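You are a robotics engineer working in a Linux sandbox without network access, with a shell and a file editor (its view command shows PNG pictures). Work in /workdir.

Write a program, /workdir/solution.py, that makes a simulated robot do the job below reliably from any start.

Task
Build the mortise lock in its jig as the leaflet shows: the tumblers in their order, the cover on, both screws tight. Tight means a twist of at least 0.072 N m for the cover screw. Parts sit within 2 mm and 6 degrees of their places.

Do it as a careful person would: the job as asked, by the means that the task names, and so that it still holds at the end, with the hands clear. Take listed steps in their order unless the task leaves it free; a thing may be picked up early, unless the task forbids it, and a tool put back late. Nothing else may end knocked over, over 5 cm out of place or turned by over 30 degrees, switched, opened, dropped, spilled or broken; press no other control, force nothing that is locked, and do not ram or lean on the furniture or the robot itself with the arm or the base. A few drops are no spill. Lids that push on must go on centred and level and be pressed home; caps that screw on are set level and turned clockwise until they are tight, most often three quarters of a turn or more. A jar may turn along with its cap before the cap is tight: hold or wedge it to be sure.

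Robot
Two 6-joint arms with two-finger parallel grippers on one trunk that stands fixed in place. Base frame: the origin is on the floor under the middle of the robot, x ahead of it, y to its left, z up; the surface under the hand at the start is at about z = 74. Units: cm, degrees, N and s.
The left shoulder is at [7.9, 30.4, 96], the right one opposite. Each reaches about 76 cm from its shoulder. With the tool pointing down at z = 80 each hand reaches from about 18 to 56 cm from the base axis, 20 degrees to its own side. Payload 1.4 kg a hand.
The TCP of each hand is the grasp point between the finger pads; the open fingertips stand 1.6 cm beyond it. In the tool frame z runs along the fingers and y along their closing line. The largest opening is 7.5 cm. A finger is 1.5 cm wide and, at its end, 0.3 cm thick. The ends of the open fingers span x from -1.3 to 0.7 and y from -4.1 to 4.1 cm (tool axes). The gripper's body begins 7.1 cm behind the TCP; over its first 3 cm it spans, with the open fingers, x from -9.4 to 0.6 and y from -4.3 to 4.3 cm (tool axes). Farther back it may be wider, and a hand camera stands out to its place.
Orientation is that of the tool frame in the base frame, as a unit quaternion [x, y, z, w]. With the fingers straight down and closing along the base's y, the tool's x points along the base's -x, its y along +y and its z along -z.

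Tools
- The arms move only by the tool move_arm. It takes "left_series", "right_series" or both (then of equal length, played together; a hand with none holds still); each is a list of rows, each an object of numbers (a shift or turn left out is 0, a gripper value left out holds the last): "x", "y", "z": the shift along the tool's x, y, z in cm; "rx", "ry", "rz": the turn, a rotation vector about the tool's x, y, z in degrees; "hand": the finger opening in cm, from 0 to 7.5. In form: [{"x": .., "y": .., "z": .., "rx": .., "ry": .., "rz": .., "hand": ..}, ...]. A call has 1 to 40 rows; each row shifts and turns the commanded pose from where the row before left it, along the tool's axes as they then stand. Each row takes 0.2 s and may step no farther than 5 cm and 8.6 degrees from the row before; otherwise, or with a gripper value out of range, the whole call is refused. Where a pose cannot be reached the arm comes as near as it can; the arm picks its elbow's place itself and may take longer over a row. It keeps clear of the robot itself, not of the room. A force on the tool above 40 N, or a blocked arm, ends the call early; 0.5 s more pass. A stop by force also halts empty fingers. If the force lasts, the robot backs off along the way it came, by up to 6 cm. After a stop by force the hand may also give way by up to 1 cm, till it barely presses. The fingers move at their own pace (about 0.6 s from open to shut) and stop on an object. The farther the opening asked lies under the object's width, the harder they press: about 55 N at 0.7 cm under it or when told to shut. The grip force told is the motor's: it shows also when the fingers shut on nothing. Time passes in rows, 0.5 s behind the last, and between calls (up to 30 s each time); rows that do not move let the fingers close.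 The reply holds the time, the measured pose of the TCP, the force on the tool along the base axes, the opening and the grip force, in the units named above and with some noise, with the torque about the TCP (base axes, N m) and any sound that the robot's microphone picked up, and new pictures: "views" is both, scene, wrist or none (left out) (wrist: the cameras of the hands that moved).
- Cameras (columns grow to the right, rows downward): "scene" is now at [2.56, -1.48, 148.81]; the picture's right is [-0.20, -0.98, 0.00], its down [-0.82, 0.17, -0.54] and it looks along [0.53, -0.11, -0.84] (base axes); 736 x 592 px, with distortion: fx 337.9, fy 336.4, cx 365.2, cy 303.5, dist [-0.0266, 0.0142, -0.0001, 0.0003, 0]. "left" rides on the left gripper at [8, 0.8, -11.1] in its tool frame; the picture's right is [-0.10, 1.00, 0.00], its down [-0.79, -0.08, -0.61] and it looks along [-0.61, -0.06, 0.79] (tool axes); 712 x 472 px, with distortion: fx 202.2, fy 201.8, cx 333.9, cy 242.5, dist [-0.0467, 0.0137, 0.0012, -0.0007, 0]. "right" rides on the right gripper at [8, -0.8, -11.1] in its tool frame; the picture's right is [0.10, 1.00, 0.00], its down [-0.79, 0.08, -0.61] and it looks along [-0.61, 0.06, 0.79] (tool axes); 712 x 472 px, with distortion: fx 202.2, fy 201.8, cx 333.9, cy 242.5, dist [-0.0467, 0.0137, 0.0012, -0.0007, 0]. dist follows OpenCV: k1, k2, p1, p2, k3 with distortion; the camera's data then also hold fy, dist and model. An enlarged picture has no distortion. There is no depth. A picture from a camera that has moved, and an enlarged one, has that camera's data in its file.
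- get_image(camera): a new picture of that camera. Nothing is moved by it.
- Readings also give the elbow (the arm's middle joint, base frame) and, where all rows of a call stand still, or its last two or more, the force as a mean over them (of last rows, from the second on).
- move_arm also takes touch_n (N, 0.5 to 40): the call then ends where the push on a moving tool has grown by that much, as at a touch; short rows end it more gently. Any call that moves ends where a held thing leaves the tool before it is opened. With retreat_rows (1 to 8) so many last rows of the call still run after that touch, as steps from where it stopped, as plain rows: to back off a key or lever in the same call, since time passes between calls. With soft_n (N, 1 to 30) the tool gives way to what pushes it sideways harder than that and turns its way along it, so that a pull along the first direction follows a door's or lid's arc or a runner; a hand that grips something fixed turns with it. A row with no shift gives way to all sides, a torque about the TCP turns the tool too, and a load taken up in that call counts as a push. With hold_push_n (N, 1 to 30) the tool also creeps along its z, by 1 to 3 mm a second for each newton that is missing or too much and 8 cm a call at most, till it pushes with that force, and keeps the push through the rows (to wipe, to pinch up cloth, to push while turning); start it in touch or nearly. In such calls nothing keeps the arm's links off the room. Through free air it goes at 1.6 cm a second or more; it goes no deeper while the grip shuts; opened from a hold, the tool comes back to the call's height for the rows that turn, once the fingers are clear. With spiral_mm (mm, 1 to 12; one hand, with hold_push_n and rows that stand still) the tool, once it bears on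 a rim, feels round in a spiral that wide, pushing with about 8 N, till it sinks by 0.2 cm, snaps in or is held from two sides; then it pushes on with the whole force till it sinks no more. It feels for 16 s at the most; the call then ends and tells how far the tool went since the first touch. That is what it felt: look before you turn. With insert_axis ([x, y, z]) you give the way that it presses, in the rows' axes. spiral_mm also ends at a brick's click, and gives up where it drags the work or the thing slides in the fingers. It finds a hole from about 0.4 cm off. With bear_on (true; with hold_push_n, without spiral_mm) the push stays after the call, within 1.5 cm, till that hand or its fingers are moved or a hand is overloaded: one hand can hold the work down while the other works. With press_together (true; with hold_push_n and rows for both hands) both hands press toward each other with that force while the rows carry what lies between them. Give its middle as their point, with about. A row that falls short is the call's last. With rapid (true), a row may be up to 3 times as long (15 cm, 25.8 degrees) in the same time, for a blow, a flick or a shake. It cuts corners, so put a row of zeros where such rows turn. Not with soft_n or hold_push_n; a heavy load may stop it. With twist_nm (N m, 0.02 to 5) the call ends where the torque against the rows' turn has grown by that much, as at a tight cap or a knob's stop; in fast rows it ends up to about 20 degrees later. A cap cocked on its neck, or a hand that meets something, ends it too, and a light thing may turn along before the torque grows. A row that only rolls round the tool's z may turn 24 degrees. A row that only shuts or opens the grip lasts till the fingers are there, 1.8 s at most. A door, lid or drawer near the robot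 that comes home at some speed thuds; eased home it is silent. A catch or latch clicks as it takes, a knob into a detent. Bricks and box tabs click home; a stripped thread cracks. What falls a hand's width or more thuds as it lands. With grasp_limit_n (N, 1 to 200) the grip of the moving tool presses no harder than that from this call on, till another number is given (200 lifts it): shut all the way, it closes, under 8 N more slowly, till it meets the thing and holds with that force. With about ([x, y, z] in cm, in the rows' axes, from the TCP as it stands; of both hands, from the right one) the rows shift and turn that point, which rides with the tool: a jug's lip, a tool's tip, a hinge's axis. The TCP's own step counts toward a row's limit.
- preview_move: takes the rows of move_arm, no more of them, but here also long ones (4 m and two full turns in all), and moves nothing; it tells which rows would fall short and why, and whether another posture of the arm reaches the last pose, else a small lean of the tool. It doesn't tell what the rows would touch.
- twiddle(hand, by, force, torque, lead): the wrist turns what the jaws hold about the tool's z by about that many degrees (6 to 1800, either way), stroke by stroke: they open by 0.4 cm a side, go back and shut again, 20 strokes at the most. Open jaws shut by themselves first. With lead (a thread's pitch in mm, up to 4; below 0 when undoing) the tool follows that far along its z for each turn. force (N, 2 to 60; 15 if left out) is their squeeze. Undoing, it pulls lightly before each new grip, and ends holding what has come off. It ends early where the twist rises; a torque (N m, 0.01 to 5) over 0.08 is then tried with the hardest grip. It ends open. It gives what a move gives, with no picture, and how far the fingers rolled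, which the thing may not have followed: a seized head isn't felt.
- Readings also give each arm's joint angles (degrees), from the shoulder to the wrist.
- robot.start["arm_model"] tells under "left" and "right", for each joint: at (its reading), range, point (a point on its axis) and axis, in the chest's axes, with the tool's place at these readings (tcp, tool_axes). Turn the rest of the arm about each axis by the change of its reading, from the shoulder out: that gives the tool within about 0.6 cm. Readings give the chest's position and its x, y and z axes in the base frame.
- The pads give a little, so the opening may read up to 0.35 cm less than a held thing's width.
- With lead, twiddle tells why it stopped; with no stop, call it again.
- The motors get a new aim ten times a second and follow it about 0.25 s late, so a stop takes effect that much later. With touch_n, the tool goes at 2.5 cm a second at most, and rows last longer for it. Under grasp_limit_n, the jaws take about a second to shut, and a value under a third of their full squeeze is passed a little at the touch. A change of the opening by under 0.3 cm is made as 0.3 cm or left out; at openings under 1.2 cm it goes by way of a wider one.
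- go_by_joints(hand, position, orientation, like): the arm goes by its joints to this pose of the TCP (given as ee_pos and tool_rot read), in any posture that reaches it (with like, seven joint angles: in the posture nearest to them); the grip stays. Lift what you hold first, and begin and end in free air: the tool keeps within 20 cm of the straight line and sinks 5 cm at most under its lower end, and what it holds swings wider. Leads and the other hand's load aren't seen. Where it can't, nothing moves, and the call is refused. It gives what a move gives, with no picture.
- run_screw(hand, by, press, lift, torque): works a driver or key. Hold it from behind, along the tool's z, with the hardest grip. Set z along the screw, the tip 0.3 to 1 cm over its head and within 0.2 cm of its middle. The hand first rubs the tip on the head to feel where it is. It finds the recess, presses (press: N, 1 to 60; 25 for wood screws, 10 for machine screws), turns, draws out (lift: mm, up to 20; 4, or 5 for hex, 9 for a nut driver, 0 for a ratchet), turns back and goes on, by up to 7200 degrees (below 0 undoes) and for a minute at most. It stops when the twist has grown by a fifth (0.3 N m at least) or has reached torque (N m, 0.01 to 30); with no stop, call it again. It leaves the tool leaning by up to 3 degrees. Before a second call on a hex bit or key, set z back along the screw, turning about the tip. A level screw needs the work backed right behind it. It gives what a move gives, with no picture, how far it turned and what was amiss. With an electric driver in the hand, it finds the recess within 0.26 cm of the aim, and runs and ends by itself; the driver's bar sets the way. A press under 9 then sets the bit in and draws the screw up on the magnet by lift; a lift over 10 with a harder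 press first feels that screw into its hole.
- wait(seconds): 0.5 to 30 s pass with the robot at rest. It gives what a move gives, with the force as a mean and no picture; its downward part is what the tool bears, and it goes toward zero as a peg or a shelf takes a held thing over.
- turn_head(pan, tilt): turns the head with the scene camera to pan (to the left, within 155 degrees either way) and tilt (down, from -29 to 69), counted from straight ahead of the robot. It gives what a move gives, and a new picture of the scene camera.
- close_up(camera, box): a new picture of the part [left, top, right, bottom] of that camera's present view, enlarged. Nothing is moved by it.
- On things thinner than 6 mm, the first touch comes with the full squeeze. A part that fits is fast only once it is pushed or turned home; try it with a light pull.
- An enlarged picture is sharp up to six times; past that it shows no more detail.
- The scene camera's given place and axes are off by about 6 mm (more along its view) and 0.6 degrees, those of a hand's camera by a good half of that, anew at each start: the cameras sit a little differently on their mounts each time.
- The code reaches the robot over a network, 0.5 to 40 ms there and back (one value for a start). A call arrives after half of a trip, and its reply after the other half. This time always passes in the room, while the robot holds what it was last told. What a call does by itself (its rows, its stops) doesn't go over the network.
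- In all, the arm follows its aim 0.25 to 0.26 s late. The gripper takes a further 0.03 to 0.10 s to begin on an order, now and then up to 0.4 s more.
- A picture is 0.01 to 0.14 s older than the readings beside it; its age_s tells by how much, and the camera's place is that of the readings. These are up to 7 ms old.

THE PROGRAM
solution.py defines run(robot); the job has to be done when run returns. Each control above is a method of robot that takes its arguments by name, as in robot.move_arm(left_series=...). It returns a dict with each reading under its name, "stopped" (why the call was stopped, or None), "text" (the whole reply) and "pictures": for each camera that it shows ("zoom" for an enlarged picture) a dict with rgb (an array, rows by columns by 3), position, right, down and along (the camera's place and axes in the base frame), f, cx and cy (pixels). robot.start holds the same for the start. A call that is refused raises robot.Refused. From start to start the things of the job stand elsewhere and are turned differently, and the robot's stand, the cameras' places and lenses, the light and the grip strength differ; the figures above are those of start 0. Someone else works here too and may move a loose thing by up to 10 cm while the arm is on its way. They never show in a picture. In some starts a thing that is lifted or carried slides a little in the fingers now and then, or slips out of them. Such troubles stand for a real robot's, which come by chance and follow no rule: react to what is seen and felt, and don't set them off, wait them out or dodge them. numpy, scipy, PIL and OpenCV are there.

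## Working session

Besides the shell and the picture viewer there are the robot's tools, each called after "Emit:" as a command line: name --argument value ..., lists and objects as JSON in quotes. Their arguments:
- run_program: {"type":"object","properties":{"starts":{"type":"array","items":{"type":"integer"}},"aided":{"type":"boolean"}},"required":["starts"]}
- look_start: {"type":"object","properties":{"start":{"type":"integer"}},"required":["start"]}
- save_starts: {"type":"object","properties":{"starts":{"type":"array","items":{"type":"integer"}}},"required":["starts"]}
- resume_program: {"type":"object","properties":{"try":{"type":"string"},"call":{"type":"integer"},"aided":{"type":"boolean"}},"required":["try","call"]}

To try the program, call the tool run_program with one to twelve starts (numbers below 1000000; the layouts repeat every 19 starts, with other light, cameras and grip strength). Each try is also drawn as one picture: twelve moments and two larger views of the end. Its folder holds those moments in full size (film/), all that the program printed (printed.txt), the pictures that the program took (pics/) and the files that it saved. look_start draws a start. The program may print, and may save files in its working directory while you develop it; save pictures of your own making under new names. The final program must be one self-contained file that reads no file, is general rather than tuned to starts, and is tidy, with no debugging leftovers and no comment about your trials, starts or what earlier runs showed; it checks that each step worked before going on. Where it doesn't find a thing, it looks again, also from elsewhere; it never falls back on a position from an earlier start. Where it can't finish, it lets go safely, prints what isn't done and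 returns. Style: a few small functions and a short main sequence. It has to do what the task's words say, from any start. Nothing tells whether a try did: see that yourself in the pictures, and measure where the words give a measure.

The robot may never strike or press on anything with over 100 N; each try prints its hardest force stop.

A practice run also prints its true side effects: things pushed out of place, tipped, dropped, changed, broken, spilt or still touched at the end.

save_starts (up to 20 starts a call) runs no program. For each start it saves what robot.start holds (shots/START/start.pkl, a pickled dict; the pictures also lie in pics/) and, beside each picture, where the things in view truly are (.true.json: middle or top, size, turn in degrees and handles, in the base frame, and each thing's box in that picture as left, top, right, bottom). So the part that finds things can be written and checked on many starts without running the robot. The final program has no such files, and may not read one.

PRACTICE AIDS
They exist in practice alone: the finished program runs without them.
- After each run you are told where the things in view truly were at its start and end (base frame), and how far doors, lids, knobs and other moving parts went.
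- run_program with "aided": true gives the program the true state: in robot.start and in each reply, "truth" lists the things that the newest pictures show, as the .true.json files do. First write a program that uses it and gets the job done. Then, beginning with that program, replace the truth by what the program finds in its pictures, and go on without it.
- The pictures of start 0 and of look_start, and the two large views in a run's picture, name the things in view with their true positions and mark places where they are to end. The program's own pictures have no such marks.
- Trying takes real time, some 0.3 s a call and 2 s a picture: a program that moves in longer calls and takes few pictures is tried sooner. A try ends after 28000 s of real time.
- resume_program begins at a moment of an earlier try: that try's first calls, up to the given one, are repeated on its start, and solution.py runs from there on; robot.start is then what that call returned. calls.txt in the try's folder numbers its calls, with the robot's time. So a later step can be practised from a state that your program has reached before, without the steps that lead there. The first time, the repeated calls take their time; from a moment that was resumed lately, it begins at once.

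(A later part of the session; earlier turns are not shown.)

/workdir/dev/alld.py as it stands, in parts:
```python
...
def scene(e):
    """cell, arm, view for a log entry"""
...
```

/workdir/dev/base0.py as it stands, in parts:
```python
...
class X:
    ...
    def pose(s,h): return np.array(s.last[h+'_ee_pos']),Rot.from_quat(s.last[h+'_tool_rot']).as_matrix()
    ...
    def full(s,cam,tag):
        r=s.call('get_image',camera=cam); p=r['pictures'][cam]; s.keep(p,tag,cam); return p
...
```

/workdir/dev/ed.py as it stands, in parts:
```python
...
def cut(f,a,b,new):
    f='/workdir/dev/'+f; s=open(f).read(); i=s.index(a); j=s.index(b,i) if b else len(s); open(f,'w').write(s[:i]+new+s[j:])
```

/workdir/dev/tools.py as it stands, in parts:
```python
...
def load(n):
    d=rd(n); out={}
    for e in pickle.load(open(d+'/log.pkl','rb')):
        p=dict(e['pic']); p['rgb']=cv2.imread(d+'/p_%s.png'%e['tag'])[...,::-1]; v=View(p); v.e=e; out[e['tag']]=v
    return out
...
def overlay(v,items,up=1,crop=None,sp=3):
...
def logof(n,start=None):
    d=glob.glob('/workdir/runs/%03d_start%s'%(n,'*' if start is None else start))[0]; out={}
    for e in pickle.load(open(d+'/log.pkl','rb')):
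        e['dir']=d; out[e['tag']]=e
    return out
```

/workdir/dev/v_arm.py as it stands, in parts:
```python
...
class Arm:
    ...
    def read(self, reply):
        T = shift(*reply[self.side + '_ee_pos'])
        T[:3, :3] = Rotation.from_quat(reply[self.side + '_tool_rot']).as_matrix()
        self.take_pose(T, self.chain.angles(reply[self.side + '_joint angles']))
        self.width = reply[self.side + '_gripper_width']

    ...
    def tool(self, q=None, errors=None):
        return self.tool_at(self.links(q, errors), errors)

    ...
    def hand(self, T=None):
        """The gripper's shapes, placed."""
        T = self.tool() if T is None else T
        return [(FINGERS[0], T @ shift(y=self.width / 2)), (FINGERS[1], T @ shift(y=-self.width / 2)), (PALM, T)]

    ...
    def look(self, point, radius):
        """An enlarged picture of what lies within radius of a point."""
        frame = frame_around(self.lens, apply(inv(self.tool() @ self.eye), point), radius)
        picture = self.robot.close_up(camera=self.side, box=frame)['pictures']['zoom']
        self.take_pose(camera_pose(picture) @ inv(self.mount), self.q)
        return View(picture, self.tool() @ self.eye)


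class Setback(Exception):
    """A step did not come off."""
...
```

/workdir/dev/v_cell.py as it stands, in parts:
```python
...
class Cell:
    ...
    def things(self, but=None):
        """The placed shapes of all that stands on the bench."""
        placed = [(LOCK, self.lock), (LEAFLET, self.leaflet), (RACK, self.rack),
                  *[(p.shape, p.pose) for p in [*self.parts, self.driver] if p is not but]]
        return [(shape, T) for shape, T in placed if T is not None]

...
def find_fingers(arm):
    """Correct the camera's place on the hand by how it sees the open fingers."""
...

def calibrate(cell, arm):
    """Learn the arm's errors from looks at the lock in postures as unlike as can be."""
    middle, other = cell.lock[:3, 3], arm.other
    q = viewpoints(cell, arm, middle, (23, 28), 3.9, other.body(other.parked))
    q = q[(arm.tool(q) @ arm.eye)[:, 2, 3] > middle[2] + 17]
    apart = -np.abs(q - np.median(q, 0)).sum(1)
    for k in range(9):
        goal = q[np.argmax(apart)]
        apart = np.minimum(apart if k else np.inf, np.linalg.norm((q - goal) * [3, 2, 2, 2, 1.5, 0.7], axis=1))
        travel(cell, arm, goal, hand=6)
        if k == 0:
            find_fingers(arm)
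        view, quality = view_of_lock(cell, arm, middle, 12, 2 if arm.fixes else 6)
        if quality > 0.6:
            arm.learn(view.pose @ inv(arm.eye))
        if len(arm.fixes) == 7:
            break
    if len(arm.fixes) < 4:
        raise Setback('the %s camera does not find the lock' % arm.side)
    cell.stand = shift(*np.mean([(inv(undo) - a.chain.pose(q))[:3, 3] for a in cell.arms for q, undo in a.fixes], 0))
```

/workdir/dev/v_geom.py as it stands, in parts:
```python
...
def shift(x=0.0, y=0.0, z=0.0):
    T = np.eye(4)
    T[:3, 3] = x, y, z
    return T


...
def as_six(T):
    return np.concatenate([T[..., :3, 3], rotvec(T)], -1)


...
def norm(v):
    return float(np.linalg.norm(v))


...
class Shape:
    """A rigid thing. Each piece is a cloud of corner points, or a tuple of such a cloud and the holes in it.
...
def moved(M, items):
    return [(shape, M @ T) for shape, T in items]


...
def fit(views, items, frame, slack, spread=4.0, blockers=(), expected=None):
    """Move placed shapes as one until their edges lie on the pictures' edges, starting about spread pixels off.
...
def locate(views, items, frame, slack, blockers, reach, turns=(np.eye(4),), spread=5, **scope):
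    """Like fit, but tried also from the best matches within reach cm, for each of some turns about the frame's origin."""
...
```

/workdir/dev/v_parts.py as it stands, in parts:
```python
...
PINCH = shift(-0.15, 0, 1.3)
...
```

```bash
cd /workdir/dev; cat v_drive.py; cat x_log.py x_log2.py alld.py
```

```text
# ---------------------------------------------------------------- driving the screws

DRIVEN = 0.4  # how high a screw's tip is in the lock once its head bears on the cover
CLEAR = 8.2  # how far the driver is raised to clear its rack
WEIGHT = 4.6  # the driver's, in N
PRESSES = 14  # how often the driver is tried on one screw


def ease_of_driving(cell, arm, screw, G):
    """ease for each turn of the driver over a screw (rows) and each grasp on it (columns)."""
    poses = cell.lock @ shift(*screw.seat[:2, 3], -1) @ inv(TIP) @ screw.same
    return ease(cell, arm, cell.driver, poses[:, None], G, np.full(len(G), 4.2))


def plan_driver(cell):
    """The best arm and grasp for the driver."""
    driver = cell.driver
    G, widths, _ = driver.grasps
    merit = np.array([ease(cell, arm, driver, driver.pose, G, widths + driver.opening)
                      + sum(ease_of_driving(cell, arm, screw, G).max(0) for screw in cell.screws) for arm in cell.arms])
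    if not np.isfinite(merit).any():
        raise Setback('the driver cannot be reached')
    side, k = np.unravel_index(merit.argmax(), merit.shape)
    return cell.arms[side], G[k]


def sight_driver(cell, arm, view=None):
    """Note how the driver sits in the fingers, where it turns easily about their closing line; returns its pose."""
    held = arm.load[0][1]
    arm.load = [(DRIVER, shift(held[0, 3], 0, held[2, 3]) @ turn(y=np.degrees(np.arctan2(held[0, 2], held[2, 2]))))]
    return check_load(cell, arm, cell.driver, [view or arm.look(*load_view(arm))], (0, -5, 5, -10, 10, -16, 16),
                      (0.15, 0.01, 0.15, 0.1, 5, 0.1))


def leave_driver(arm):
    """Open the hand and take it off the driver: back along the fingers or, where the arm can't do that, up."""
    arm.grip(7.5)
    arm.load = []
    try:
        arm.move(arm.tool() @ shift(z=-10), pace=2)
    except Setback:
        arm.lift(10)


def take_driver(cell):
    """Close in on the driver, looking twice, and grip it. Returns the arm."""
    driver = cell.driver
    if driver.pose is None:
        take_stock(cell)
    arm, G = plan_driver(cell)
    travel(cell, arm, arm.joints_for(driver.pose @ G @ shift(z=-10)), hand=7.5)
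    for reach, back in (3, 4), (1, 0):
        T, quality = refine([arm.look(driver.middle, 11)], DRIVER, driver.pose, shift(*driver.middle), (1, 1, 0.5, 1.5, 1.5, 5),
                            cell.blockers(but=driver), reach)
        if quality < 0.55:
            driver.pose = None
            raise Setback('the driver is not where it was')
        driver.pose = T
        arm.move(T @ G @ shift(z=-back), pace=2)
    arm.move(T @ G)
    arm.grip(0)
    if abs(arm.width - 4.2) > 0.3:
        leave_driver(arm)
        raise Setback('the fingers did not close on the driver')
    arm.load, arm.unborne, driver.pose, driver.origin = [(DRIVER, inv(arm.tool()) @ T)], WEIGHT, None, T
    return arm


def draw_out(cell, arm):
    """Draw the held driver straight up out of its rack. It binds there unless the wrist is braced for its weight."""
    driver, last = cell.driver, -np.inf
    for _ in range(18):
        height = (arm.tool() - tool_for(arm, driver.origin))[2, 3]
        say('  draw',arm.unborne,((arm.tool()-tool_for(arm,driver.origin))@arm.tip)[:3,3],rotvec(arm.tool()@inv(tool_for(arm,driver.origin))),arm.reply[arm.side+'_ft_force'],arm.reply[arm.side+'_ft_torque']) # DEBUG
        if height > CLEAR - 0.6 and (sight_driver(cell, arm) - driver.origin)[2, 3] > driver.entry + 0.8:
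            driver.origin = None
            return
        try:
            if arm.unborne:
                arm.bear(arm.unborne)
                arm.unborne = 0
                continue
            if height < min(last + 0.3, driver.entry):
                arm.move(arm.tool() @ turn(y=-2))
            arm.move(tool_for(arm, driver.origin, min(height + 0.8 + height / 5, CLEAR + 0.2)))
            last = height
        except Blocked:
            arm.unborne = WEIGHT / 2
    raise Setback('the driver does not come out of its rack')


def sight_bit(cell, arm, screw):
    """Let the other camera look at the bit and the screw from two sides, and note where both are."""
    other, head, driver = arm.other, apply(screw.pose, RECESS), arm.tool() @ arm.load[0][1]
    views = watch(cell, [other], head + [0, 0, 1.5], 4.5)
    post_observer(cell, arm, arm.q, np.linspace(head - [0, 0, 0.3], head + [0, 0, 4], 5), views[0].pose[:3, 3])
    views += watch(cell, [other], head + [0, 0, 1.5], 4.5)
    fits = [refine(views, DRIVER, driver, driver @ TIP, (0.5, 0.5, 0.4, 0.7, 0.7, 0.5), cell.things(), reach) for reach in (0.8, 2)]
    seen, quality = max(fits, key=lambda f: f[1])
    if quality < 0.55:
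        raise Setback('the bit is not to be seen')
    arm.nudge(shift(*((seen - driver) @ TIP)[:3, 3]) @ arm.tool())
    tips = [cell.lock @ shift(*screw.seat[:2, 3], DRIVEN + z) for z in (0, 0.25, 0.5, 0.75)]
    fits = [refine(views, SCREW, T, T, (0.05, 0.05, 0.12, 4, 4, 1), cell.blockers(but=screw), 0.1) for T in tips]
    fits.append(refine(views, SCREW, tips[-1], tips[-1], (0.1, 0.1, 0.2, 8, 8, 1), cell.blockers(but=screw), 0.3, LEANS[:9]))
    screw.pose = max(fits, key=lambda f: f[1])[0]


def run_in(arm, bit_at, depth):
    """Set the bit in and press, which starts the driver, while the screw goes in by depth. Tells whether the clutch clicked."""
    arm.press((bit_at(-0.3), (0, 0, -2)), (bit_at(-0.45 - depth), (0, 0, -12.5)), sink=(arm.tool() - bit_at(-0.1))[2, 3])
    heard = arm.reply['text']
    for _ in range(4):
        if 'click' not in heard:
            arm.drive([{}] * 12)
            heard += arm.reply['text']
    say('  drive','click' in heard,heard.count('clock'),((arm.tool()-bit_at(0))@arm.tip)[:3,3],rotvec(arm.tool()@inv(bit_at(0))),arm.reply[arm.side+'_ft_force']) # DEBUG
    arm.follow(np.linspace(arm.command, arm.q, 4))
    heard += arm.reply['text']
    bit = arm.tool() @ arm.tip
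    arm.move(shift(*bit[:3, 3]) @ turn(z=6) @ shift(*-bit[:3, 3]) @ arm.tool())  # untwisted, the bit lets go of the head
    arm.lift(0.6)
    arm.lift(1.2)
    return 'click' in heard


def tighten(cell, arm, screw):
    """Press the driver onto a screw, if this hold on it allows that, till its clutch clicks and the head bears on the cover."""
    def bit_at(height):
        return tool_for(arm, shift(*apply(screw.pose, RECESS)) @ inv(TIP) @ rotation, height)
    merit = ease_of_driving(cell, arm, screw, inv(arm.load[0][1])[None])[:, 0]
    if not np.isfinite(merit).any():
        return
    rotation, clicked = turn(z=yaw_of(cell.lock)) @ screw.same[merit.argmax()], False
    travel(cell, arm, arm.joints_for(bit_at(3.5), spare=3))
    post_observer(cell, arm, arm.reach(bit_at(1.3)), apply(screw.pose, np.linspace((0, 0, 1.5), (0, 0, 6), 5)))
    while True:
        sight_driver(cell, arm)
        arm.settle(bit_at(0), 0.25, 0.3, above=1.3)
        sight_bit(cell, arm, screw)
        say('  screw',as_six(inv(cell.lock)@screw.pose),as_six(arm.load[0][1])) # DEBUG
        depth = (inv(cell.lock) @ screw.pose)[2, 3] - DRIVEN
        screw.tight, screw.presses = clicked and depth < 0.15, screw.presses + 1
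        if screw.tight or screw.presses > PRESSES:
            return arm.move(bit_at(3.5))
        if arm.settle(bit_at(0), 0.08, 0.22, above=0.4, tries=12):
            clicked = run_in(arm, bit_at, max(depth, 0))
        else:
            arm.lift(1.5)


def find_hole(cell, arm):
    """Look at the rack from a step back, and feel for its hole with the bit, which slides forward as it lands."""
    driver = cell.driver
    travel(cell, arm, arm.joints_for(tool_for(arm, cell.rack @ shift(x=-10) @ driver.seat, CLEAR + 0.5)))
    view = arm.look(apply(cell.rack, (0, -3, 3)), 12)
    sight_driver(cell, arm, view)
    rack, quality = refine([view], RACK, cell.rack, cell.rack, (1, 1, 0.1, 0.5, 0.5, 5), arm.body(), 3)
    if quality < 0.45:
        raise Setback('the rack is not to be seen')
    cell.rack = rack
    for angle, distance in [(0, 0), *product(range(0, 360, 60), [0.55]), *product(range(0, 360, 30), [1.1])]:
        home = shift(*apply(turn(z=angle), (distance, 0, 0)) + rack[:3, 3] - [0.25, 0, 0]) @ turn(z=yaw_of(rack)) @ driver.seat
        arm.move(tool_for(arm, home, CLEAR), pace=2)
        arm.settle(tool_for(arm, home, driver.entry), 0.15, 0.3, above=0.6)
        for depth, sink in (2, 1.0), (3, 0):
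            arm.press((tool_for(arm, home, driver.entry - depth), (0, 0, -0.5)), sink=sink)
            miss = ((arm.tool() - tool_for(arm, home, driver.entry)) @ arm.tip)[:3, 3]
            say('  rack',miss) # DEBUG
            if miss[2] < -1.2:
                driver.origin = home
                return
            if norm(miss[:2]) > 0.7:
                break
        arm.follow([arm.q])
    raise Setback('the driver does not go into its rack')


def put_driver_back(cell, arm):
    """Lower the driver into its rack, and let go."""
    driver = cell.driver
    if driver.origin is None:
        find_hole(cell, arm)
    for height in np.arange((arm.tool() - tool_for(arm, driver.origin))[2, 3] - 1, -1.4, -1.2):
        arm.move(tool_for(arm, driver.origin, max(height, -0.2)))
        say('  lower',((arm.tool()-tool_for(arm,driver.origin))@arm.tip)[:3,3],rotvec(arm.tool()@inv(tool_for(arm,driver.origin)))) # DEBUG
    arm.bear(-WEIGHT / 2)
    driver.pose = driver.origin
    leave_driver(arm)


import sys,pickle,time,builtins,traceback
np.set_printoptions(suppress=True,linewidth=200,precision=2)
LOG=[]; CELL=[None]; T0=time.time()
def keep(v,tag,**k):
    LOG.append(dict(tag=tag,f=v.f,centre=v.centre,pose=v.pose,**k)); v.tag=tag
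    cv2.imwrite('p_%s.jpg'%tag,v.rgb[...,::-1],[cv2.IMWRITE_JPEG_QUALITY,97])
    return v
def snap():
    c=CELL[0]
    return dict(lock=c.lock,leaflet=c.leaflet,rack=c.rack,rests=[s.corners for s,_ in c.rests],parts=[(p.pose,p.done) for p in c.parts+[c.driver]],
        arms=[dict(q=a.q,command=a.command,width=a.width,errors=a.errors,eye=a.eye,fixes=list(a.fixes),load=[([p.shape for p in c.parts+[c.driver]].index(s),h) for s,h in a.load]) for a in c.arms],calls=NCALL[0])
def restore(c,s,move=True):
    c.lock,c.leaflet,c.rack=s['lock'],s['leaflet'],s['rack']; c.rests=[(Shape(x),np.eye(4)) for x in s['rests']]
    if c.rack is not None: c.driver.pose=c.rack@c.driver.seat
    for p,(T,d) in zip(c.parts+[c.driver],s['parts']): p.pose,p.done=T,d
    for a,d in zip(c.arms,s['arms']):
        a.q,a.command,a.width,a.errors,a.eye,a.fixes=d['q'],d['command'],d['width'],d['errors'],d['eye'],d['fixes']; a.load=[((c.parts+[c.driver])[i].shape,h) for i,h in d['load']]
    if c.arms[0].fixes: c.stand=shift(*np.mean([(inv(undo)-a.chain.pose(q))[:3,3] for a in c.arms for q,undo in a.fixes],0))
NCALL=[0]
class Counting:
    def __init__(s,r): s.r=r; s.start=r.start; s.Refused=r.Refused
    def __getattr__(s,n):
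        f=getattr(s.r,n)
        def g(*a,**k):
            NCALL[0]+=1; out=f(*a,**k)
            if out.get('stopped'): say('  STOPPED',n,out['stopped'])
            return out
        return g
def trace(): return ' < '.join('%s:%d'%(f.name,f.lineno) for f in traceback.extract_tb(sys.exc_info()[2])[::-1] if f.name!='g')+' '+repr(sys.exc_info()[1])
def save():
    pickle.dump(LOG,open('log.pkl','wb'))
OUT=open('log.txt','w')
def say(*a): builtins.print('[%d %.0fs]'%(NCALL[0],time.time()-T0),*a,file=OUT,flush=True)
_look=Arm.look
def look(self,point,radius):
    return keep(_look(self,point,radius),'%04d%s'%(NCALL[0],self.side[0]),state=snap(),point=point,radius=radius)
Arm.look=look
_survey=survey
def survey(robot): return keep(_survey(robot),'%04dtop'%NCALL[0],state=snap())
_init=Cell.__init__
def init(self,robot):
    _init(self,Counting(robot)); CELL[0]=self
    pickle.dump(dict(robot.start,pictures={k:dict(p,rgb=np.zeros(p['rgb'].shape[:2]+(0,))) for k,p in robot.start['pictures'].items()}),open('start.pkl','wb'))
Cell.__init__=init
_vol=view_of_lock
def view_of_lock(cell,arm,point,radius,*a,**k):
    before=arm.tool()@arm.eye; v,q=_vol(cell,arm,point,radius,*a,**k)
    say('lock',v.tag,'q %.2f'%q,as_six(shift(*-np.array(point))@v.pose@inv(before)@shift(*point))); LOG[-1]['anchored']=v.pose
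    return v,q
_ff=find_fingers
def find_fingers(arm):
    e=arm.eye; _ff(arm); say('eye',as_six(arm.eye@inv(e)))


def traced(name,show):
    f=globals()[name]
    def g(*a,**k):
        t=time.time(); out=f(*a,**k)
        try: say(name,*show(out,*a,**k))
        except Exception as e: say(name,'??',repr(e))
        return out
    globals()[name]=g
def tilt_of(T): return np.degrees(np.arccos(np.clip(abs(T[2,2]),0,1)))
def gdesc(T):
    h=np.degrees(np.arctan2(-T[0,1],T[1,1])); return 'h%.0f t%.0f'%(h,np.degrees(np.arcsin(T[0,2]*np.cos(np.radians(h))+T[1,2]*np.sin(np.radians(h)))))
traced('choose_move',lambda o,c,p,*a,**k:[p.name,None] if o is None else [p.name,o[0].side,'w',o[2],'pick',gdesc(p.pose@o[1]),'place',gdesc(o[3]@o[1]),'e%.0f'%o[0].joints_for(o[3]@o[1])[2]])
def fitted(v,s,T):
    if s is RACK: return 'rack'
    for e in LOG[-4:]:
        if e['tag'] in [x.tag for x in v]: e['fitted']=[([p.shape for p in CELL[0].parts+[CELL[0].driver]].index(SCREW if s is SCREW_GLINT else s),T)]
    return ','.join(x.tag for x in v)
traced('refine',lambda o,v,s,T,*a,**k:[fitted(v,s,o[0]),'q %.2f'%o[1],as_six(shift(*-apply(T,s.middle))@o[0]@inv(T)@shift(*apply(T,s.middle)))])
traced('spot',lambda o,c,a,p,*r:[p.name,o,*([p.middle,'yaw %.0f'%yaw_of(p.pose),'down',-p.pose[2,:3]] if o else [])])
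traced('seated',lambda o,p,T,s,*a:[o,len(a)>2 and 'c' or '',as_six(shift(*-apply(s,p.shape.middle))@T@inv(s)@shift(*apply(s,p.shape.middle)))])
traced('post_observer',lambda o,c,a,q,m,*e:[gdesc(a.other.tool()),((a.other.tool()@a.other.eye)[:3,3]-m.mean(0)).round(),'own',((a.tool(q)@a.eye)[:3,3]-m.mean(0)).round()])
_settle=Arm.settle
def settle(self,T,*a,**k):
    seq=[]; f=self.follow
    def g(path,*b,**kk):
        r=f(path,*b,**kk); seq.append(','.join('%.0f'%x for x in ((self.tool()-T)@self.tip)[:3,3]*100)); return r
    self.follow=g
    try: r=_settle(self,T,*a,**k)
    finally: del self.follow
    say('  settle',' '.join(seq)); return r
Arm.settle=settle
_grip=Arm.grip
def grip(self,w,*a,**k):
    _grip(self,w,*a,**k); say('  grip',round(w,2),self.width,self.reply[self.side+'_gripper_force'])
Arm.grip=grip
def mark(tag): LOG.append(dict(tag=tag,state=snap())); say('=====',tag); save()
def resumed(robot,n,tag,start='*'):
    import glob
    cell=Cell.__new__(Cell); d=glob.glob('/workdir/runs/%03d_start%s'%(n,start))[0]
    class R: start=pickle.load(open(d+'/start.pkl','rb'))
    _init(cell,R); CELL[0]=cell; cell.robot=Counting(robot); pickle.dump(R.start,open('start.pkl','wb'))
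    L={e['tag']:e for e in pickle.load(open(d+'/log.pkl','rb'))}; restore(cell,L[tag]['state']); NCALL[0]=L[tag]['state']['calls']
    for a in cell.arms: a.robot=cell.robot
    e=[e for t,e in L.items() if t.endswith('top')][-1]
    cell.top=keep(View(dict(rgb=cv2.imread(d+'/p_%s.jpg'%e['tag'])[...,::-1],f=e['f'],cx=e['centre'][0],cy=e['centre'][1]),e['pose']),e['tag'],state=snap())
    return cell
from tools import *
for n in 'v_geom v_case v_parts v_chain v_arm v_scene v_kit v_cell v_hand v_drive v_job'.split():
    if os.path.exists('/workdir/dev/'+n+'.py'): exec(compile(open('/workdir/dev/'+n+'.py').read(),n,'exec'))
import tools; tools.View=View
def restore(c,s):
    c.lock,c.leaflet,c.rack=s['lock'],s['leaflet'],s['rack']; c.rests=[(Shape(x),np.eye(4)) for x in s['rests']]
    if c.rack is not None: c.driver.pose=c.rack@c.driver.seat
    for p,(T,d) in zip(c.parts+[c.driver],s['parts']): p.pose,p.done=T,d
    for a,d in zip(c.arms,s['arms']):
        a.q,a.command,a.width,a.errors,a.eye,a.fixes=d['q'],d['command'],d['width'],d['errors'],d['eye'],d['fixes']; a.load=[((c.parts+[c.driver])[i].shape,h) for i,h in d['load']]
    if c.arms[0].fixes: c.stand=shift(*np.mean([(inv(undo)-a.chain.pose(q))[:3,3] for a in c.arms for q,undo in a.fixes],0))
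def scene(e):
    """cell, arm, view for a log entry"""
    class R: start=pickle.load(open('/workdir/shots/0/start.pkl','rb'))
    if os.path.exists(e['dir']+'/start.pkl'): R.start=pickle.load(open(e['dir']+'/start.pkl','rb'))
    c=Cell(R); restore(c,e['state'])
    if 'f' not in e: return c,None,None
    v=View(dict(rgb=cv2.imread(e['dir']+'/p_%s.jpg'%e['tag'])[...,::-1],f=e['f'],cx=e['centre'][0],cy=e['centre'][1]),e['pose'])
    a=c.arms[e['tag'][-1]=='r']; a.look=lambda *x: v
    return c,a,v
```

```bash
cd /workdir/dev; cat t40.py; cat show.py; cat tools.py | head -60; ./lg 068_start133 "xxxx" | head -30 | cut -c1-150
```

```text
from alld import *
import alld
alld.say=lambda *a: None
np.set_printoptions(precision=2,suppress=True,linewidth=200)
for d in sorted(glob.glob('/workdir/runs/068_start*')+glob.glob('/workdir/runs/056_start*'))[int(sys.argv[1])::2]:
    n,s=os.path.basename(d).split('_start'); L=logof(int(n),s); tags=[t for t in L if t[-1] in 'lr' and t[0].isdigit()]
    res={'l':[],'r':[]}; info={}
    for t,u in zip(tags,tags[1:]):
        if int(u[:4])==int(t[:4])+1 and t[-1]!=u[-1] and 'anchored' in L[t] and 'anchored' in L[u] and len(res[t[-1]])<6:
            k=int(t[-1]=='r')
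            if not L[u]['state']['arms'][k]['load'] or (res[t[-1]] and int(t[:4])<res[t[-1]][-1][0]+12): continue
            c,a,v=scene(L[t]); v.pose=L[t]['anchored']; c2,b,w=scene(L[u]); w.pose=L[u]['anchored']
            T=v.pose@inv(a.eye); a.width=c2.arms[k].width
            sight=(T@PINCH-v.pose)[:3,3]; sight/=norm(sight)
            best=max((fit([v,w],a.hand(shift(*sight*dd)@T)[:2],shift(*sight*dd)@T@PINCH,(.4,.4,.4,.5,.5,.5),5,[x for x in c2.things()]+[(sh,T@h) for sh,h in c2.arms[k].load])+(dd,) for dd in (-.4,-.2,0,.2,.4)),key=lambda f:f[1])
            U=best[0]@shift(*sight*best[2])@T
            res[t[-1]].append((int(t[:4]),(inv(T@PINCH)@U@PINCH)[:3,3],best[1])); info[t[-1]]=as_six(a.eye@inv(a.mount)),((inv(PINCH)@a.mount@inv(a.eye)@PINCH)[:3,3])
    for side in 'lr':
        if res[side]:
            X=np.array([r[1] for r in res[side]]); print(n,s,side,'stereo',np.median(X,0),'sd',X.std(0),'q %.2f'%np.mean([r[2] for r in res[side]]),'mono moved tip',info[side][1],flush=True)
#!/usr/bin/env python3
"""show.py run[:start] cols tags... : pictures with the state's overlay (r: raw)"""
from alld import *
n,_,s=sys.argv[1].partition(':'); L=logof(int(n),s or None); cols=int(sys.argv[2]); ims=[]; tags=list(L)
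for t in sys.argv[3:]:
    raw=t.startswith('r'); t=t.lstrip('r'); t=[k for k in tags if k.startswith('%04d'%int(t))][0]
    c,a,v=scene(L[t]); v.pose=L[t].get('anchored',v.pose)
    items=L[t].get('fitted'); items=[((c.parts+[c.driver])[i].shape,T) for i,T in items] if items else [(s,T) for s,T in c.blockers() if s in [p.shape for p in c.parts+[c.driver]]]
    im=v.rgb[...,::-1].copy() if raw else overlay(v,items+([(LOCK,c.lock)] if 'anchored' in L[t] and os.environ.get('LOCK') else []),sp=4)
    im=cv2.resize(im,(712,472),interpolation=cv2.INTER_AREA); cv2.putText(im,t,(5,20),0,.7,(0,255,255),2); ims.append(im)
while len(ims)%cols: ims.append(ims[0]*0)
im=np.vstack([np.hstack(ims[k:k+cols]) for k in range(0,len(ims),cols)]); f=min(1,float(os.environ.get('W',1500))/im.shape[1])
cv2.imwrite('/tmp/a.png',cv2.resize(im,None,fx=f,fy=f,interpolation=cv2.INTER_AREA))
import pickle,json,glob,os,sys,time
from v_geom import *
from sheet import sheet
np.set_printoptions(suppress=True,linewidth=200,precision=3)
def rd(n): return glob.glob('/workdir/runs/%03d_*'%n)[0]
def load(n):
    d=rd(n); out={}
    for e in pickle.load(open(d+'/log.pkl','rb')):
        p=dict(e['pic']); p['rgb']=cv2.imread(d+'/p_%s.png'%e['tag'])[...,::-1]; v=View(p); v.e=e; out[e['tag']]=v
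    return out
def loadpic(f):
    p=json.load(open(f+'.json')); p['rgb']=cv2.imread(f+'.png')[...,::-1]; return View(p)
def rectify(v,T,z,x0,x1,y0,y1,s,grid=1):
    xs=np.arange(x1,x0,-1/s);ys=np.arange(y1,y0,-1/s)
    P=np.stack(np.broadcast_arrays(xs[:,None],ys[None],z),-1)
    im=cv2.remap(v.rgb,v.pixels(apply(T,P)).astype(np.float32),None,cv2.INTER_CUBIC)[...,::-1].copy()
    o=im.copy()
    for x in np.arange(np.ceil(x0/grid)*grid,x1,grid):
        r=int(round((x1-x)*s));cv2.line(o,(0,r),(im.shape[1],r),(0,255,255),1);cv2.putText(im,'%g'%round(x,2),(0,r-2),0,.4,(0,0,255),1)
    for y in np.arange(np.ceil(y0/grid)*grid,y1,grid):
        c=int(round((y1-y)*s));cv2.line(o,(c,0),(c,im.shape[0]),(0,255,255),1);cv2.putText(im,'%g'%round(y,2),(c+2,10),0,.4,(0,0,255),1)
    return cv2.addWeighted(im,.75,o,.25,0)
def overlay(v,items,up=1,crop=None,sp=3):
    im=v.rgb[...,::-1].copy()
    if up!=1: im=cv2.resize(im,None,fx=up,fy=up,interpolation=cv2.INTER_CUBIC)
    allp=[]
    for k,(S,T) in enumerate(items):
        eye=apply(inv(T),v.pose[:3,3]); P,_=S.edges(eye,sp/up/v.scale(apply(T,S.middle))); px=v.pixels(apply(T,P)); px=px[v.holds(px,0)]; allp.append(px)
        q=np.round((px+.5)*up-.5).astype(int); im[q[:,1],q[:,0]]=[(0,0,255),(0,255,255),(255,0,255),(0,255,0)][k%4]
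    if crop is not None and len(allp[0]):
        a=(np.maximum(allp[0].min(0)-crop,0)*up).astype(int);b=((allp[0].max(0)+crop)*up).astype(int); im=im[a[1]:b[1],a[0]:b[0]]
    return im

def match_edges(view, pixels, normals, spread):
    """Offset of the likeliest picture edge from each model edge point, and a weight for it."""
    reach = int(2.5 * spread + 2)
    step = view.steps(pixels, normals, reach)
    left, mid, right = step[:, :-2], step[:, 1:-1], step[:, 2:]
    peak = (mid >= left) & (mid > right)
    offset = np.arange(1 - reach, reach) + (0.5 * (right - left) / np.maximum(2 * mid - left - right, 1e-6)).clip(-1, 1)
    score = peak * mid ** 2 / (mid ** 2 + 25) * mid ** 0.25 / 2 * np.exp(-0.5 * (offset / spread) ** 2)
    best = score.argmax(1)
    rows = np.arange(len(best))
    return offset[rows, best], score[rows, best]


def load2(n,start=None):
    d=glob.glob('/workdir/runs/%03d_start%s'%(n,'*' if start is None else start))[0]; out={}
    for e in pickle.load(open(d+'/log.pkl','rb')):
        v=View(dict(rgb=cv2.imread(d+'/p_%s.png'%e['tag'])[...,::-1],f=e['f'],cx=e['centre'][0],cy=e['centre'][1]),e['pose']); v.e=e; out[e['tag']]=v
    return out

def tops():
    out={}
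    for d in sorted(glob.glob('/workdir/runs/01[4-5]_start*')):
        n,s=os.path.basename(d).split('_start'); out[int(s)]=lambda n=int(n),s=s: load2(n,s)['top']
    return out
def truth(s):
    out={}
    for f in glob.glob('/workdir/shots/%d/**/*.true.json'%(s%19),recursive=True):
13 stock spring 1.27
13 stock rocker 1.07
15 eye [-.18 -.49 -.03 .4 -.31 .4 ]
16 lock 0016l q .80 [-.01 1.09 .4 1.77 -2.78 -3.3 ]
18 lock 0018l q .79 [-.24 -.02 -.64 .68 1.1 -.09]
20 lock 0020l q .85 [-.12 -.13 -.3 -.11 .49 .34]
22 lock 0022l q .83 [-.02 .18 -.06 .97 -.25 .3 ]
25 lock 0025l q .80 [-.21 .12 -.03 .81 .01 -.15]
27 lock 0027l q .82 [.02 .25 .07 .07 .4 .26]
29 lock 0029l q .81 [.12 .21 .09 -.19 -.11 .55]
32 eye [-.08 .22 -.51 -.16 .36 -.09]
33 lock 0033r q .84 [-.53 .84 1.06 1.75 -1.33 -6.52]
35 lock 0035r q .85 [.64 -.79 -.37 -.99 .49 .19]
37 lock 0037r q .84 [.2 .18 -.03 .05 -.87 .25]
39 lock 0039r q .81 [-.22 -.42 .08 -.57 .27 -.09]
41 lock 0041r q .84 [-.23 .08 .03 .48 .49 .31]
43 lock 0043r q .81 [.04 -.02 -.01 -.33 -.3 -.11]
45 lock 0045r q .86 [.21 .11 .27 .52 .14 .07]
45 ===== uncover
45 ===== switch
45 choose_move switch right w 2.0 pick h-26 t24 place h-90 t24 e94
47 guesses ['1.71', '1.52', '1.40', '1.04', '0.93']
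47 refine 0047r q .87 [-.01 . .01 -.33 .15 -.56]
47 refine 0047r q .87 [-.01 .01 .01 .23 -.06 .36]
47 seated False [-14.97 -35.39 -.5 -1.02 1.51 63.22]
47 noted False [-15.12 -35.35 -.49 -1.07 1.54 63.22]
47 spot switch True [29.06 -57.6 75.26] yaw 63 down [.03 . -1. ]
47 choose_move switch right w 2.0 pick h-27 t24 place h-90 t24 e94
48 settle 
49 at grasp [-.06 .07 .04]
```

```bash
cd /workdir/dev; cat > t41.py <<'E'
from alld import *
import alld
alld.say=lambda *a: None
L=logof(68,'133')
ims=[]
for t in ['0032r','0015l']:
    c,a,v=scene(L[t]); T=a.tool()
    print(t,a.width)
    fits=[locate([v], a.hand()[:2], T, np.full(6, 0.5), (), 1.0, spread=6, zooms=(zoom,)) for zoom in np.arange(0.91, 1.1, 0.03)]
    for M,q in fits: print('%.2f'%q,as_six(inv(T@PINCH)@M@T@PINCH))
    M,q=max(fits,key=lambda f:f[1])
    ims.append(overlay(v,moved(M,a.hand()[:2]),sp=4))
cv2.imwrite('/tmp/a.png',np.vstack([cv2.resize(i,(1068,708)) for i in ims[:1]]))
E
python3 t41.py
```

```text
0032r 6.01
0.43 [-0.077 -0.283  1.023  0.108  0.457 -0.874]
0.44 [-0.071 -0.28   1.     0.158  0.397 -0.757]
0.45 [-0.054 -0.277  0.918  0.291  0.201 -0.483]
0.44 [-0.02  -0.284  0.742  0.099 -0.16  -0.779]
0.44 [ 0.059 -0.231  0.506  0.147 -0.418  0.106]
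0.35 [ 0.584 -0.06  -0.232  0.593 -0.584 -0.102]
0.39 [ 0.8    0.018 -0.742 -0.619  0.345  0.261]
0015l 6.01
0.36 [-0.273  0.254  0.856 -0.752  0.902 -0.885]
0.36 [-0.265  0.258  0.849 -0.72   0.829 -0.906]
0.30 [-0.314  0.182  0.613 -0.273  0.385 -0.103]
0.38 [ 0.201  0.477  0.017 -0.454  0.358 -0.553]
0.38 [ 0.199  0.478  0.031 -0.446  0.391 -0.526]
0.39 [ 0.201  0.479  0.021 -0.447  0.366 -0.496]
0.39 [ 0.204  0.479  0.014 -0.439  0.396 -0.488]
```

View /tmp/a.png

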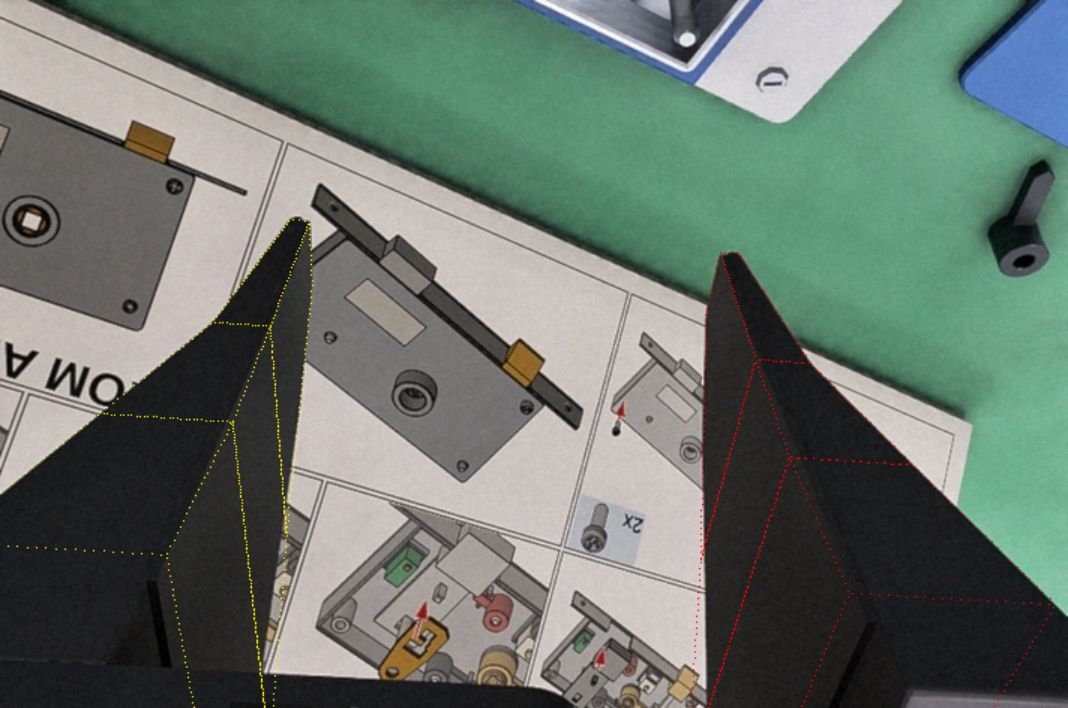

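```bash
cd /workdir/dev; cat > t42.py <<'E'
from alld import *
import alld
alld.say=lambda *a: None
out={}
for d in sorted(glob.glob('/workdir/runs/068_start*')+glob.glob('/workdir/runs/056_start*'))[int(sys.argv[1])::2]:
    n,s=os.path.basename(d).split('_start'); L=logof(int(n),s); tags=[t for t in L if t[-1] in 'lr' and t[0].isdigit()]
    res={'l':[],'r':[]}
    for t,u in zip(tags,tags[1:]):
        if int(u[:4])==int(t[:4])+1 and t[-1]!=u[-1] and 'anchored' in L[t] and 'anchored' in L[u] and len(res[t[-1]])<7:
            k=int(t[-1]=='r')
            if not L[u]['state']['arms'][k]['load'] or (res[t[-1]] and int(t[:4])<res[t[-1]][-1][0]+12): continue
            c,a,v=scene(L[t]); v.pose=L[t]['anchored']; c2,b,w=scene(L[u]); w.pose=L[u]['anchored']
            T=v.pose@inv(a.eye); a.width=c2.arms[k].width
            sight=(T@PINCH-v.pose)[:3,3]; sight/=norm(sight)
            best=max((fit([v,w],a.hand(shift(*sight*dd)@T)[:2],shift(*sight*dd)@T@PINCH,(.4,.4,.4,.5,.5,.5),5,[x for x in c2.things()]+[(sh,T@h) for sh,h in c2.arms[k].load])+(dd,) for dd in (-.4,-.2,0,.2,.4)),key=lambda f:f[1])
            U=best[0]@shift(*sight*best[2])@T
            res[t[-1]].append((int(t[:4]),(inv(PINCH)@a.mount@inv(v.pose)@U@PINCH)[:3,3],best[1]))
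    for side in 'lr':
        if len(res[side])>2:
            X=np.array([r[1] for r in res[side]]); out[n,s,side]=np.median(X,0),X.std(0),[t for t in tags if t[-1]==side][0]
pickle.dump(out,open('/tmp/ft%s.pkl'%sys.argv[1],'wb'))
E
export OMP_NUM_THREADS=1 OPENBLAS_NUM_THREADS=1; time (python3 t42.py 0 & python3 t42.py 1; wait)
cat > t43.py <<'E'
from alld import *
import alld
alld.say=lambda *a: None
np.set_printoptions(precision=2,suppress=True,linewidth=200)
ref={**pickle.load(open('/tmp/ft0.pkl','rb')),**pickle.load(open('/tmp/ft1.pkl','rb'))}
exec(open('t43v.py').read())
E={k:[] for k in V}
for (n,s,side),(X,sd,t) in sorted(ref.items()):
    L=logof(int(n),s); c,a,v=scene(L[t]); T=a.tool(); row=[]
    for k,f in V.items():
        M=f(a,v,T); e=(inv(T@PINCH)@M@T@PINCH)[:3,3]-X; E[k].append(e); row.append(e)
    if np.abs(row).max()>.2: print(n,s,side,X,sd,*row)
for k in V: e=np.array(E[k]); print(k,'mean',e.mean(0),'sd',e.std(0),'max',np.abs(e-e.mean(0)).max(0))
E
cat > t43v.py <<'E'
def v0(a,v,T,slack=np.full(6,.5),again=0,items=None):
    items=items or a.hand()[:2]
    fits=[locate([v], items, T, slack, (), 1.0, spread=6, zooms=(zoom,)) for zoom in np.arange(0.91, 1.1, 0.03)]
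    M=max(fits,key=lambda f:f[1])[0]
    for _ in range(again): M=fit([v],moved(M,items),M@T,slack,3,(),T)[0]@M
    return M
V=dict(old=v0,loose=lambda a,v,T:v0(a,v,T,np.repeat([1.5,.5],3),2))
E
time python3 t43.py
```

```text
old mean [-0.02 -0.    0.  ] sd [0.02 0.01 0.04] max [0.06 0.02 0.13]
loose mean [-0.02 -0.    0.01] sd [0.02 0.01 0.05] max [0.06 0.02 0.12]
real	1m32.310s
user	2m52.540s
sys	0m0.825s

real	0m25.590s
user	0m25.490s
sys	0m0.068s
```

```bash
cd /workdir/dev; cat > t44.py <<'E'
from alld import *
import alld
alld.say=lambda *a: None
np.set_printoptions(precision=2,suppress=True,linewidth=200)
ref={**pickle.load(open('/tmp/ft0.pkl','rb')),**pickle.load(open('/tmp/ft1.pkl','rb'))}
def all_fits(a,v,T,items,slack,again,spread=6):
    out=[]
    for zoom in np.arange(0.88, 1.13, 0.03):
        M,q=locate([v], items, T, slack, (), 1.0, spread=spread, zooms=(zoom,))
        for _ in range(again):
            N,q=fit([v],moved(M,items),M@T,slack,spread,(),T); M=N@M
        out.append((M,q))
    return out
for name,again,slack,sel in [('old',0,.5,3),('again',2,1.5,3),('tips',1,1.5,1),('tips2',1,1.5,2)]:
    margins=[];errs=[]
    for (n,s,side),(X,sd,t) in sorted(ref.items()):
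        L=logof(int(n),s); c,a,v=scene(L[t]); T=a.tool()
        items=[(Shape(*sh.clouds[-sel:]),U) for sh,U in a.hand()[:2]]
        F=all_fits(a,v,T,items,np.repeat([slack,.5],3),again)
        e=np.array([norm((inv(T@PINCH)@M@T@PINCH)[:3,3]-X) for M,q in F]); q=np.array([q for M,q in F])
        good=e<.2
        margins.append((q[good].max(initial=0)-q[~good].max(initial=0))/q.max()); errs.append(e[q.argmax()])
    print(name,np.sort(margins)[:10],np.sort(errs)[-5:],np.mean(errs))
E
time python3 t44.py
```

```text
old [0.01 0.01 0.02 0.04 0.11 0.11 0.16 0.18 0.19 0.21] [0.08 0.08 0.1  0.11 0.15] 0.048257905345897946
again [-1.    0.02  0.05  0.06  0.11  0.17  0.17  0.19  0.22  0.22] [0.1  0.12 0.14 0.16 0.82] 0.07347027191728722
tips [0.11 0.13 0.16 0.18 0.18 0.18 0.19 0.2  0.22 0.24] [0.09 0.1  0.11 0.12 0.14] 0.053028500516081205
tips2 [0.07 0.07 0.08 0.12 0.12 0.15 0.15 0.16 0.18 0.22] [0.1  0.1  0.13 0.16 0.18] 0.05883506542715547
real	1m25.625s
user	1m25.567s
sys	0m0.136s
```

```bash
cd /workdir/dev; sed -i "s/for name,again,slack,sel in .*/for name,again,slack,sel in [('tips0',0,1.5,1),('tips0b',0,1.0,1)]:/; s/errs.append(e\[q.argmax()\])/errs.append(e[q.argmax()]); Q.append(q.max()); RR.append(rotvec(inv(T)@F[q.argmax()][0]@T))/; s/margins=\[\];errs=\[\]/margins=[];errs=[];Q=[];RR=[]/; s/np.mean(errs))/np.mean(errs),min(Q),max(Q),np.mean(RR,0),np.std(RR,0))/" t44.py; time python3 t44.py
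```

```text
tips0 [0.11 0.14 0.17 0.19 0.19 0.19 0.2  0.21 0.21 0.23] [0.09 0.1  0.11 0.12 0.13] 0.05280109263221312 0.4794413113319256 0.5895311679071571 [ 0.09 -0.11  0.02] [0.19 0.1  0.12]
tips0b [0.11 0.13 0.17 0.19 0.19 0.19 0.19 0.2  0.21 0.23] [0.09 0.1  0.11 0.12 0.13] 0.05273176469903685 0.4798894868815252 0.5886182393852492 [ 0.09 -0.11  0.03] [0.19 0.1  0.12]
real	0m26.753s
user	0m26.823s
sys	0m0.104s
```

```bash
cd /workdir/dev; cat > /tmp/e1.py <<'E'
from ed import *
cut('v_cell.py','def find_fingers(arm):','def calibrate(cell, arm):','''def find_fingers(arm):
    """Correct the camera's place on the hand by how it sees the tips of the open fingers."""
    T = arm.tool()
    view, tips = arm.look(T[:3, 3], 4.5), [(Shape(finger.clouds[-1]), U) for finger, U in arm.hand()[:2]]
    fits = [locate([view], tips, T, np.repeat([1.0, 0.5], 3), (), 1.0, spread=6, zooms=(zoom,)) for zoom in np.arange(0.88, 1.13, 0.03)]
    M, quality = max(fits, key=lambda f: f[1])
    if quality < 0.35:
        raise Setback('the %s camera does not see its fingers' % arm.side)
    arm.eye = inv(M @ T) @ view.pose


''')
E
PYTHONPATH=$PYTHONPATH:. python3 /tmp/e1.py; cat ed.py; cd ../runs; grep -H "slipped out" */printed.txt | awk -F: '{print $1,$2}' | uniq -c | sed 's/.printed.txt//' ; cd ../dev; ./lg 068_start139 "^left_\|^right_\|^right j\|^chest\|^head" | sed -n '/===== driver/,$p' | head -50
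```

```text
def sub(f,a,b,n=1):
    f='/workdir/dev/'+f
    s=open(f).read(); assert s.count(a)>=1,(f,a); open(f,'w').write(s.replace(a,b) if n==0 else s.replace(a,b,n))
def cut(f,a,b,new):
    f='/workdir/dev/'+f; s=open(f).read(); i=s.index(a); j=s.index(b,i) if b else len(s); open(f,'w').write(s[:i]+new+s[j:])
      1 053_start77 The cover has slipped out.
      1 054_start98 The follower has slipped out.
      1 054_start98 The right screw has slipped out.
      1 056_start105 The switch has slipped out.
      1 056_start118 The cam has slipped out.
      1 056_start118 The cover has slipped out.
      1 056_start126 The spring has slipped out.
      1 056_start129 The cover has slipped out.
      1 068_start134 The latch has slipped out.
      1 068_start144 The black tumbler has slipped out.
      2 068_start146 The deadbolt has slipped out.
      2 068_start149 The follower has slipped out.
      1 068_start150 The spring has slipped out.
660 ===== driver
662 refine 0662r q .83 [-.29 -.12 -.22 .35 -.41 -.29]
664 refine 0664r q .82 [.01 .33 -.1 -.25 .49 .82]
667 grip 0 4.17 51.3
667 draw 4.6 [. -. .] [-. -. .] [2.0, .4, 1.9] [-.04, .13, .03]
668 draw 0 [.28 .03 .36] [.09 -.5 . ] [.7, -.8, -4.6] [-.01, .01, -.02]
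669 draw 0 [.26 .06 2.2 ] [.15 -1.17 .11] [1.1, .0, -5.9] [-.02, .05, -.05]
670 draw 0 [.24 -.02 3.71] [.16 -.65 -.09] [-4.9, -.4, -4.6] [.0, .02, .02]
671 draw 0 [.17 .12 5.14] [.06 -.4 .01] [-2.1, -1.1, -5.1] [.0, .01, .04]
672 draw 0 [.44 -.11 7.4 ] [.06 -.66 -.14] [-3.6, -.9, -4.4] [.07, -.06, -.03]
673 draw 0 [-.02 .07 8.66] [.06 .01 .15] [-2.9, -.6, -5.2] [-.02, -.09, .0]
674 refine 0674r q .84 [.03 -.02 .06 .04 -.44 .04]
678 post_observer h110 t-15 [11. 9. 28.] own [-13. -3. 17.]
679 refine 0679r q .83 [-.04 -.03 .03 -.15 .34 .06]
680 settle 33,22,141
681 lock 0681l q .77 [.05 -.25 .66 1.21 .87 -.14]
682 post_observer h110 t-16 [12. 9. 29.] own [-13. -3. 17.]
683 lock 0683l q .77 [-.33 .1 .03 1.22 1.03 -.37]
683 refine 0681l,0683l q .44 [-.05 -.12 -.24 .78 .98 -.57]
683 refine 0681l,0683l q .44 [-.05 -.12 -.24 .78 .98 -.57]
683 sight_bit:1807 < tighten:1846 < drive_screws:1964 < persist:1974 Setback('the bit is not to be seen')
684 grip 0 4.17 51.1
685 post_observer h110 t-16 [12. 9. 29.] own [-13. -3. 17.]
686 refine 0686r q .83 [.03 -.02 -. .01 -.38 .05]
689 settle 40,64,183 27,54,188 13,17,118
690 lock 0690l q .76 [-.42 .31 -.08 1.2 .98 -.43]
691 post_observer h110 t-15 [11. 9. 29.] own [-13. -3. 17.]
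692 lock 0692l q .76 [-.32 .3 -.1 1.26 .79 -.32]
692 refine 0690l,0692l q .45 [.06 -.01 .16 .5 1.42 -.3 ]
692 refine 0690l,0692l q .45 [.06 -.01 .16 .5 1.42 -.3 ]
692 sight_bit:1807 < tighten:1846 < drive_screws:1964 < persist:1974 Setback('the bit is not to be seen')
693 grip 0 4.17 50.3
694 post_observer h110 t-15 [11. 9. 29.] own [-13. -3. 17.]
695 refine 0695r q .84 [-.01 -.02 .01 -.06 .09 .05]
697 settle 46,53,173 13,33,137
698 lock 0698l q .76 [-.34 .32 -.12 1.28 .9 -.27]
698 post_observer h110 t-15 [11. 9. 29.] own [-13. -3. 17.]
699 lock 0699l q .75 [-.42 .49 -.36 1.4 .94 -.07]
699 refine 0698l,0699l q .50 [.07 -.21 -.18 .89 .71 -.15]
699 refine 0698l,0699l q .50 [.07 -.21 -.18 .89 .71 -.15]
699 sight_bit:1807 < tighten:1846 < drive_screws:1964 < persist:1974 Setback('the bit is not to be seen')
700 grip 0 4.17 50.9
701 post_observer h110 t-15 [11. 9. 28.] own [-13. -3. 17.]
702 refine 0702r q .82 [.01 -.01 -. -.01 -.05 .04]
704 settle 58,56,236 31,29,147
705 lock 0705l q .75 [-.27 .34 -.18 1.37 .9 -.26]
705 post_observer h110 t-15 [11. 9. 28.] own [-13. -3. 18.]
706 lock 0706l q .75 [-.34 .47 -.3 1.45 .74 -.12]
706 refine 0705l,0706l q .48 [.12 -.14 .11 .82 .77 .06]
706 refine 0705l,0706l q .48 [.12 -.14 .11 .82 .77 .06]
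```

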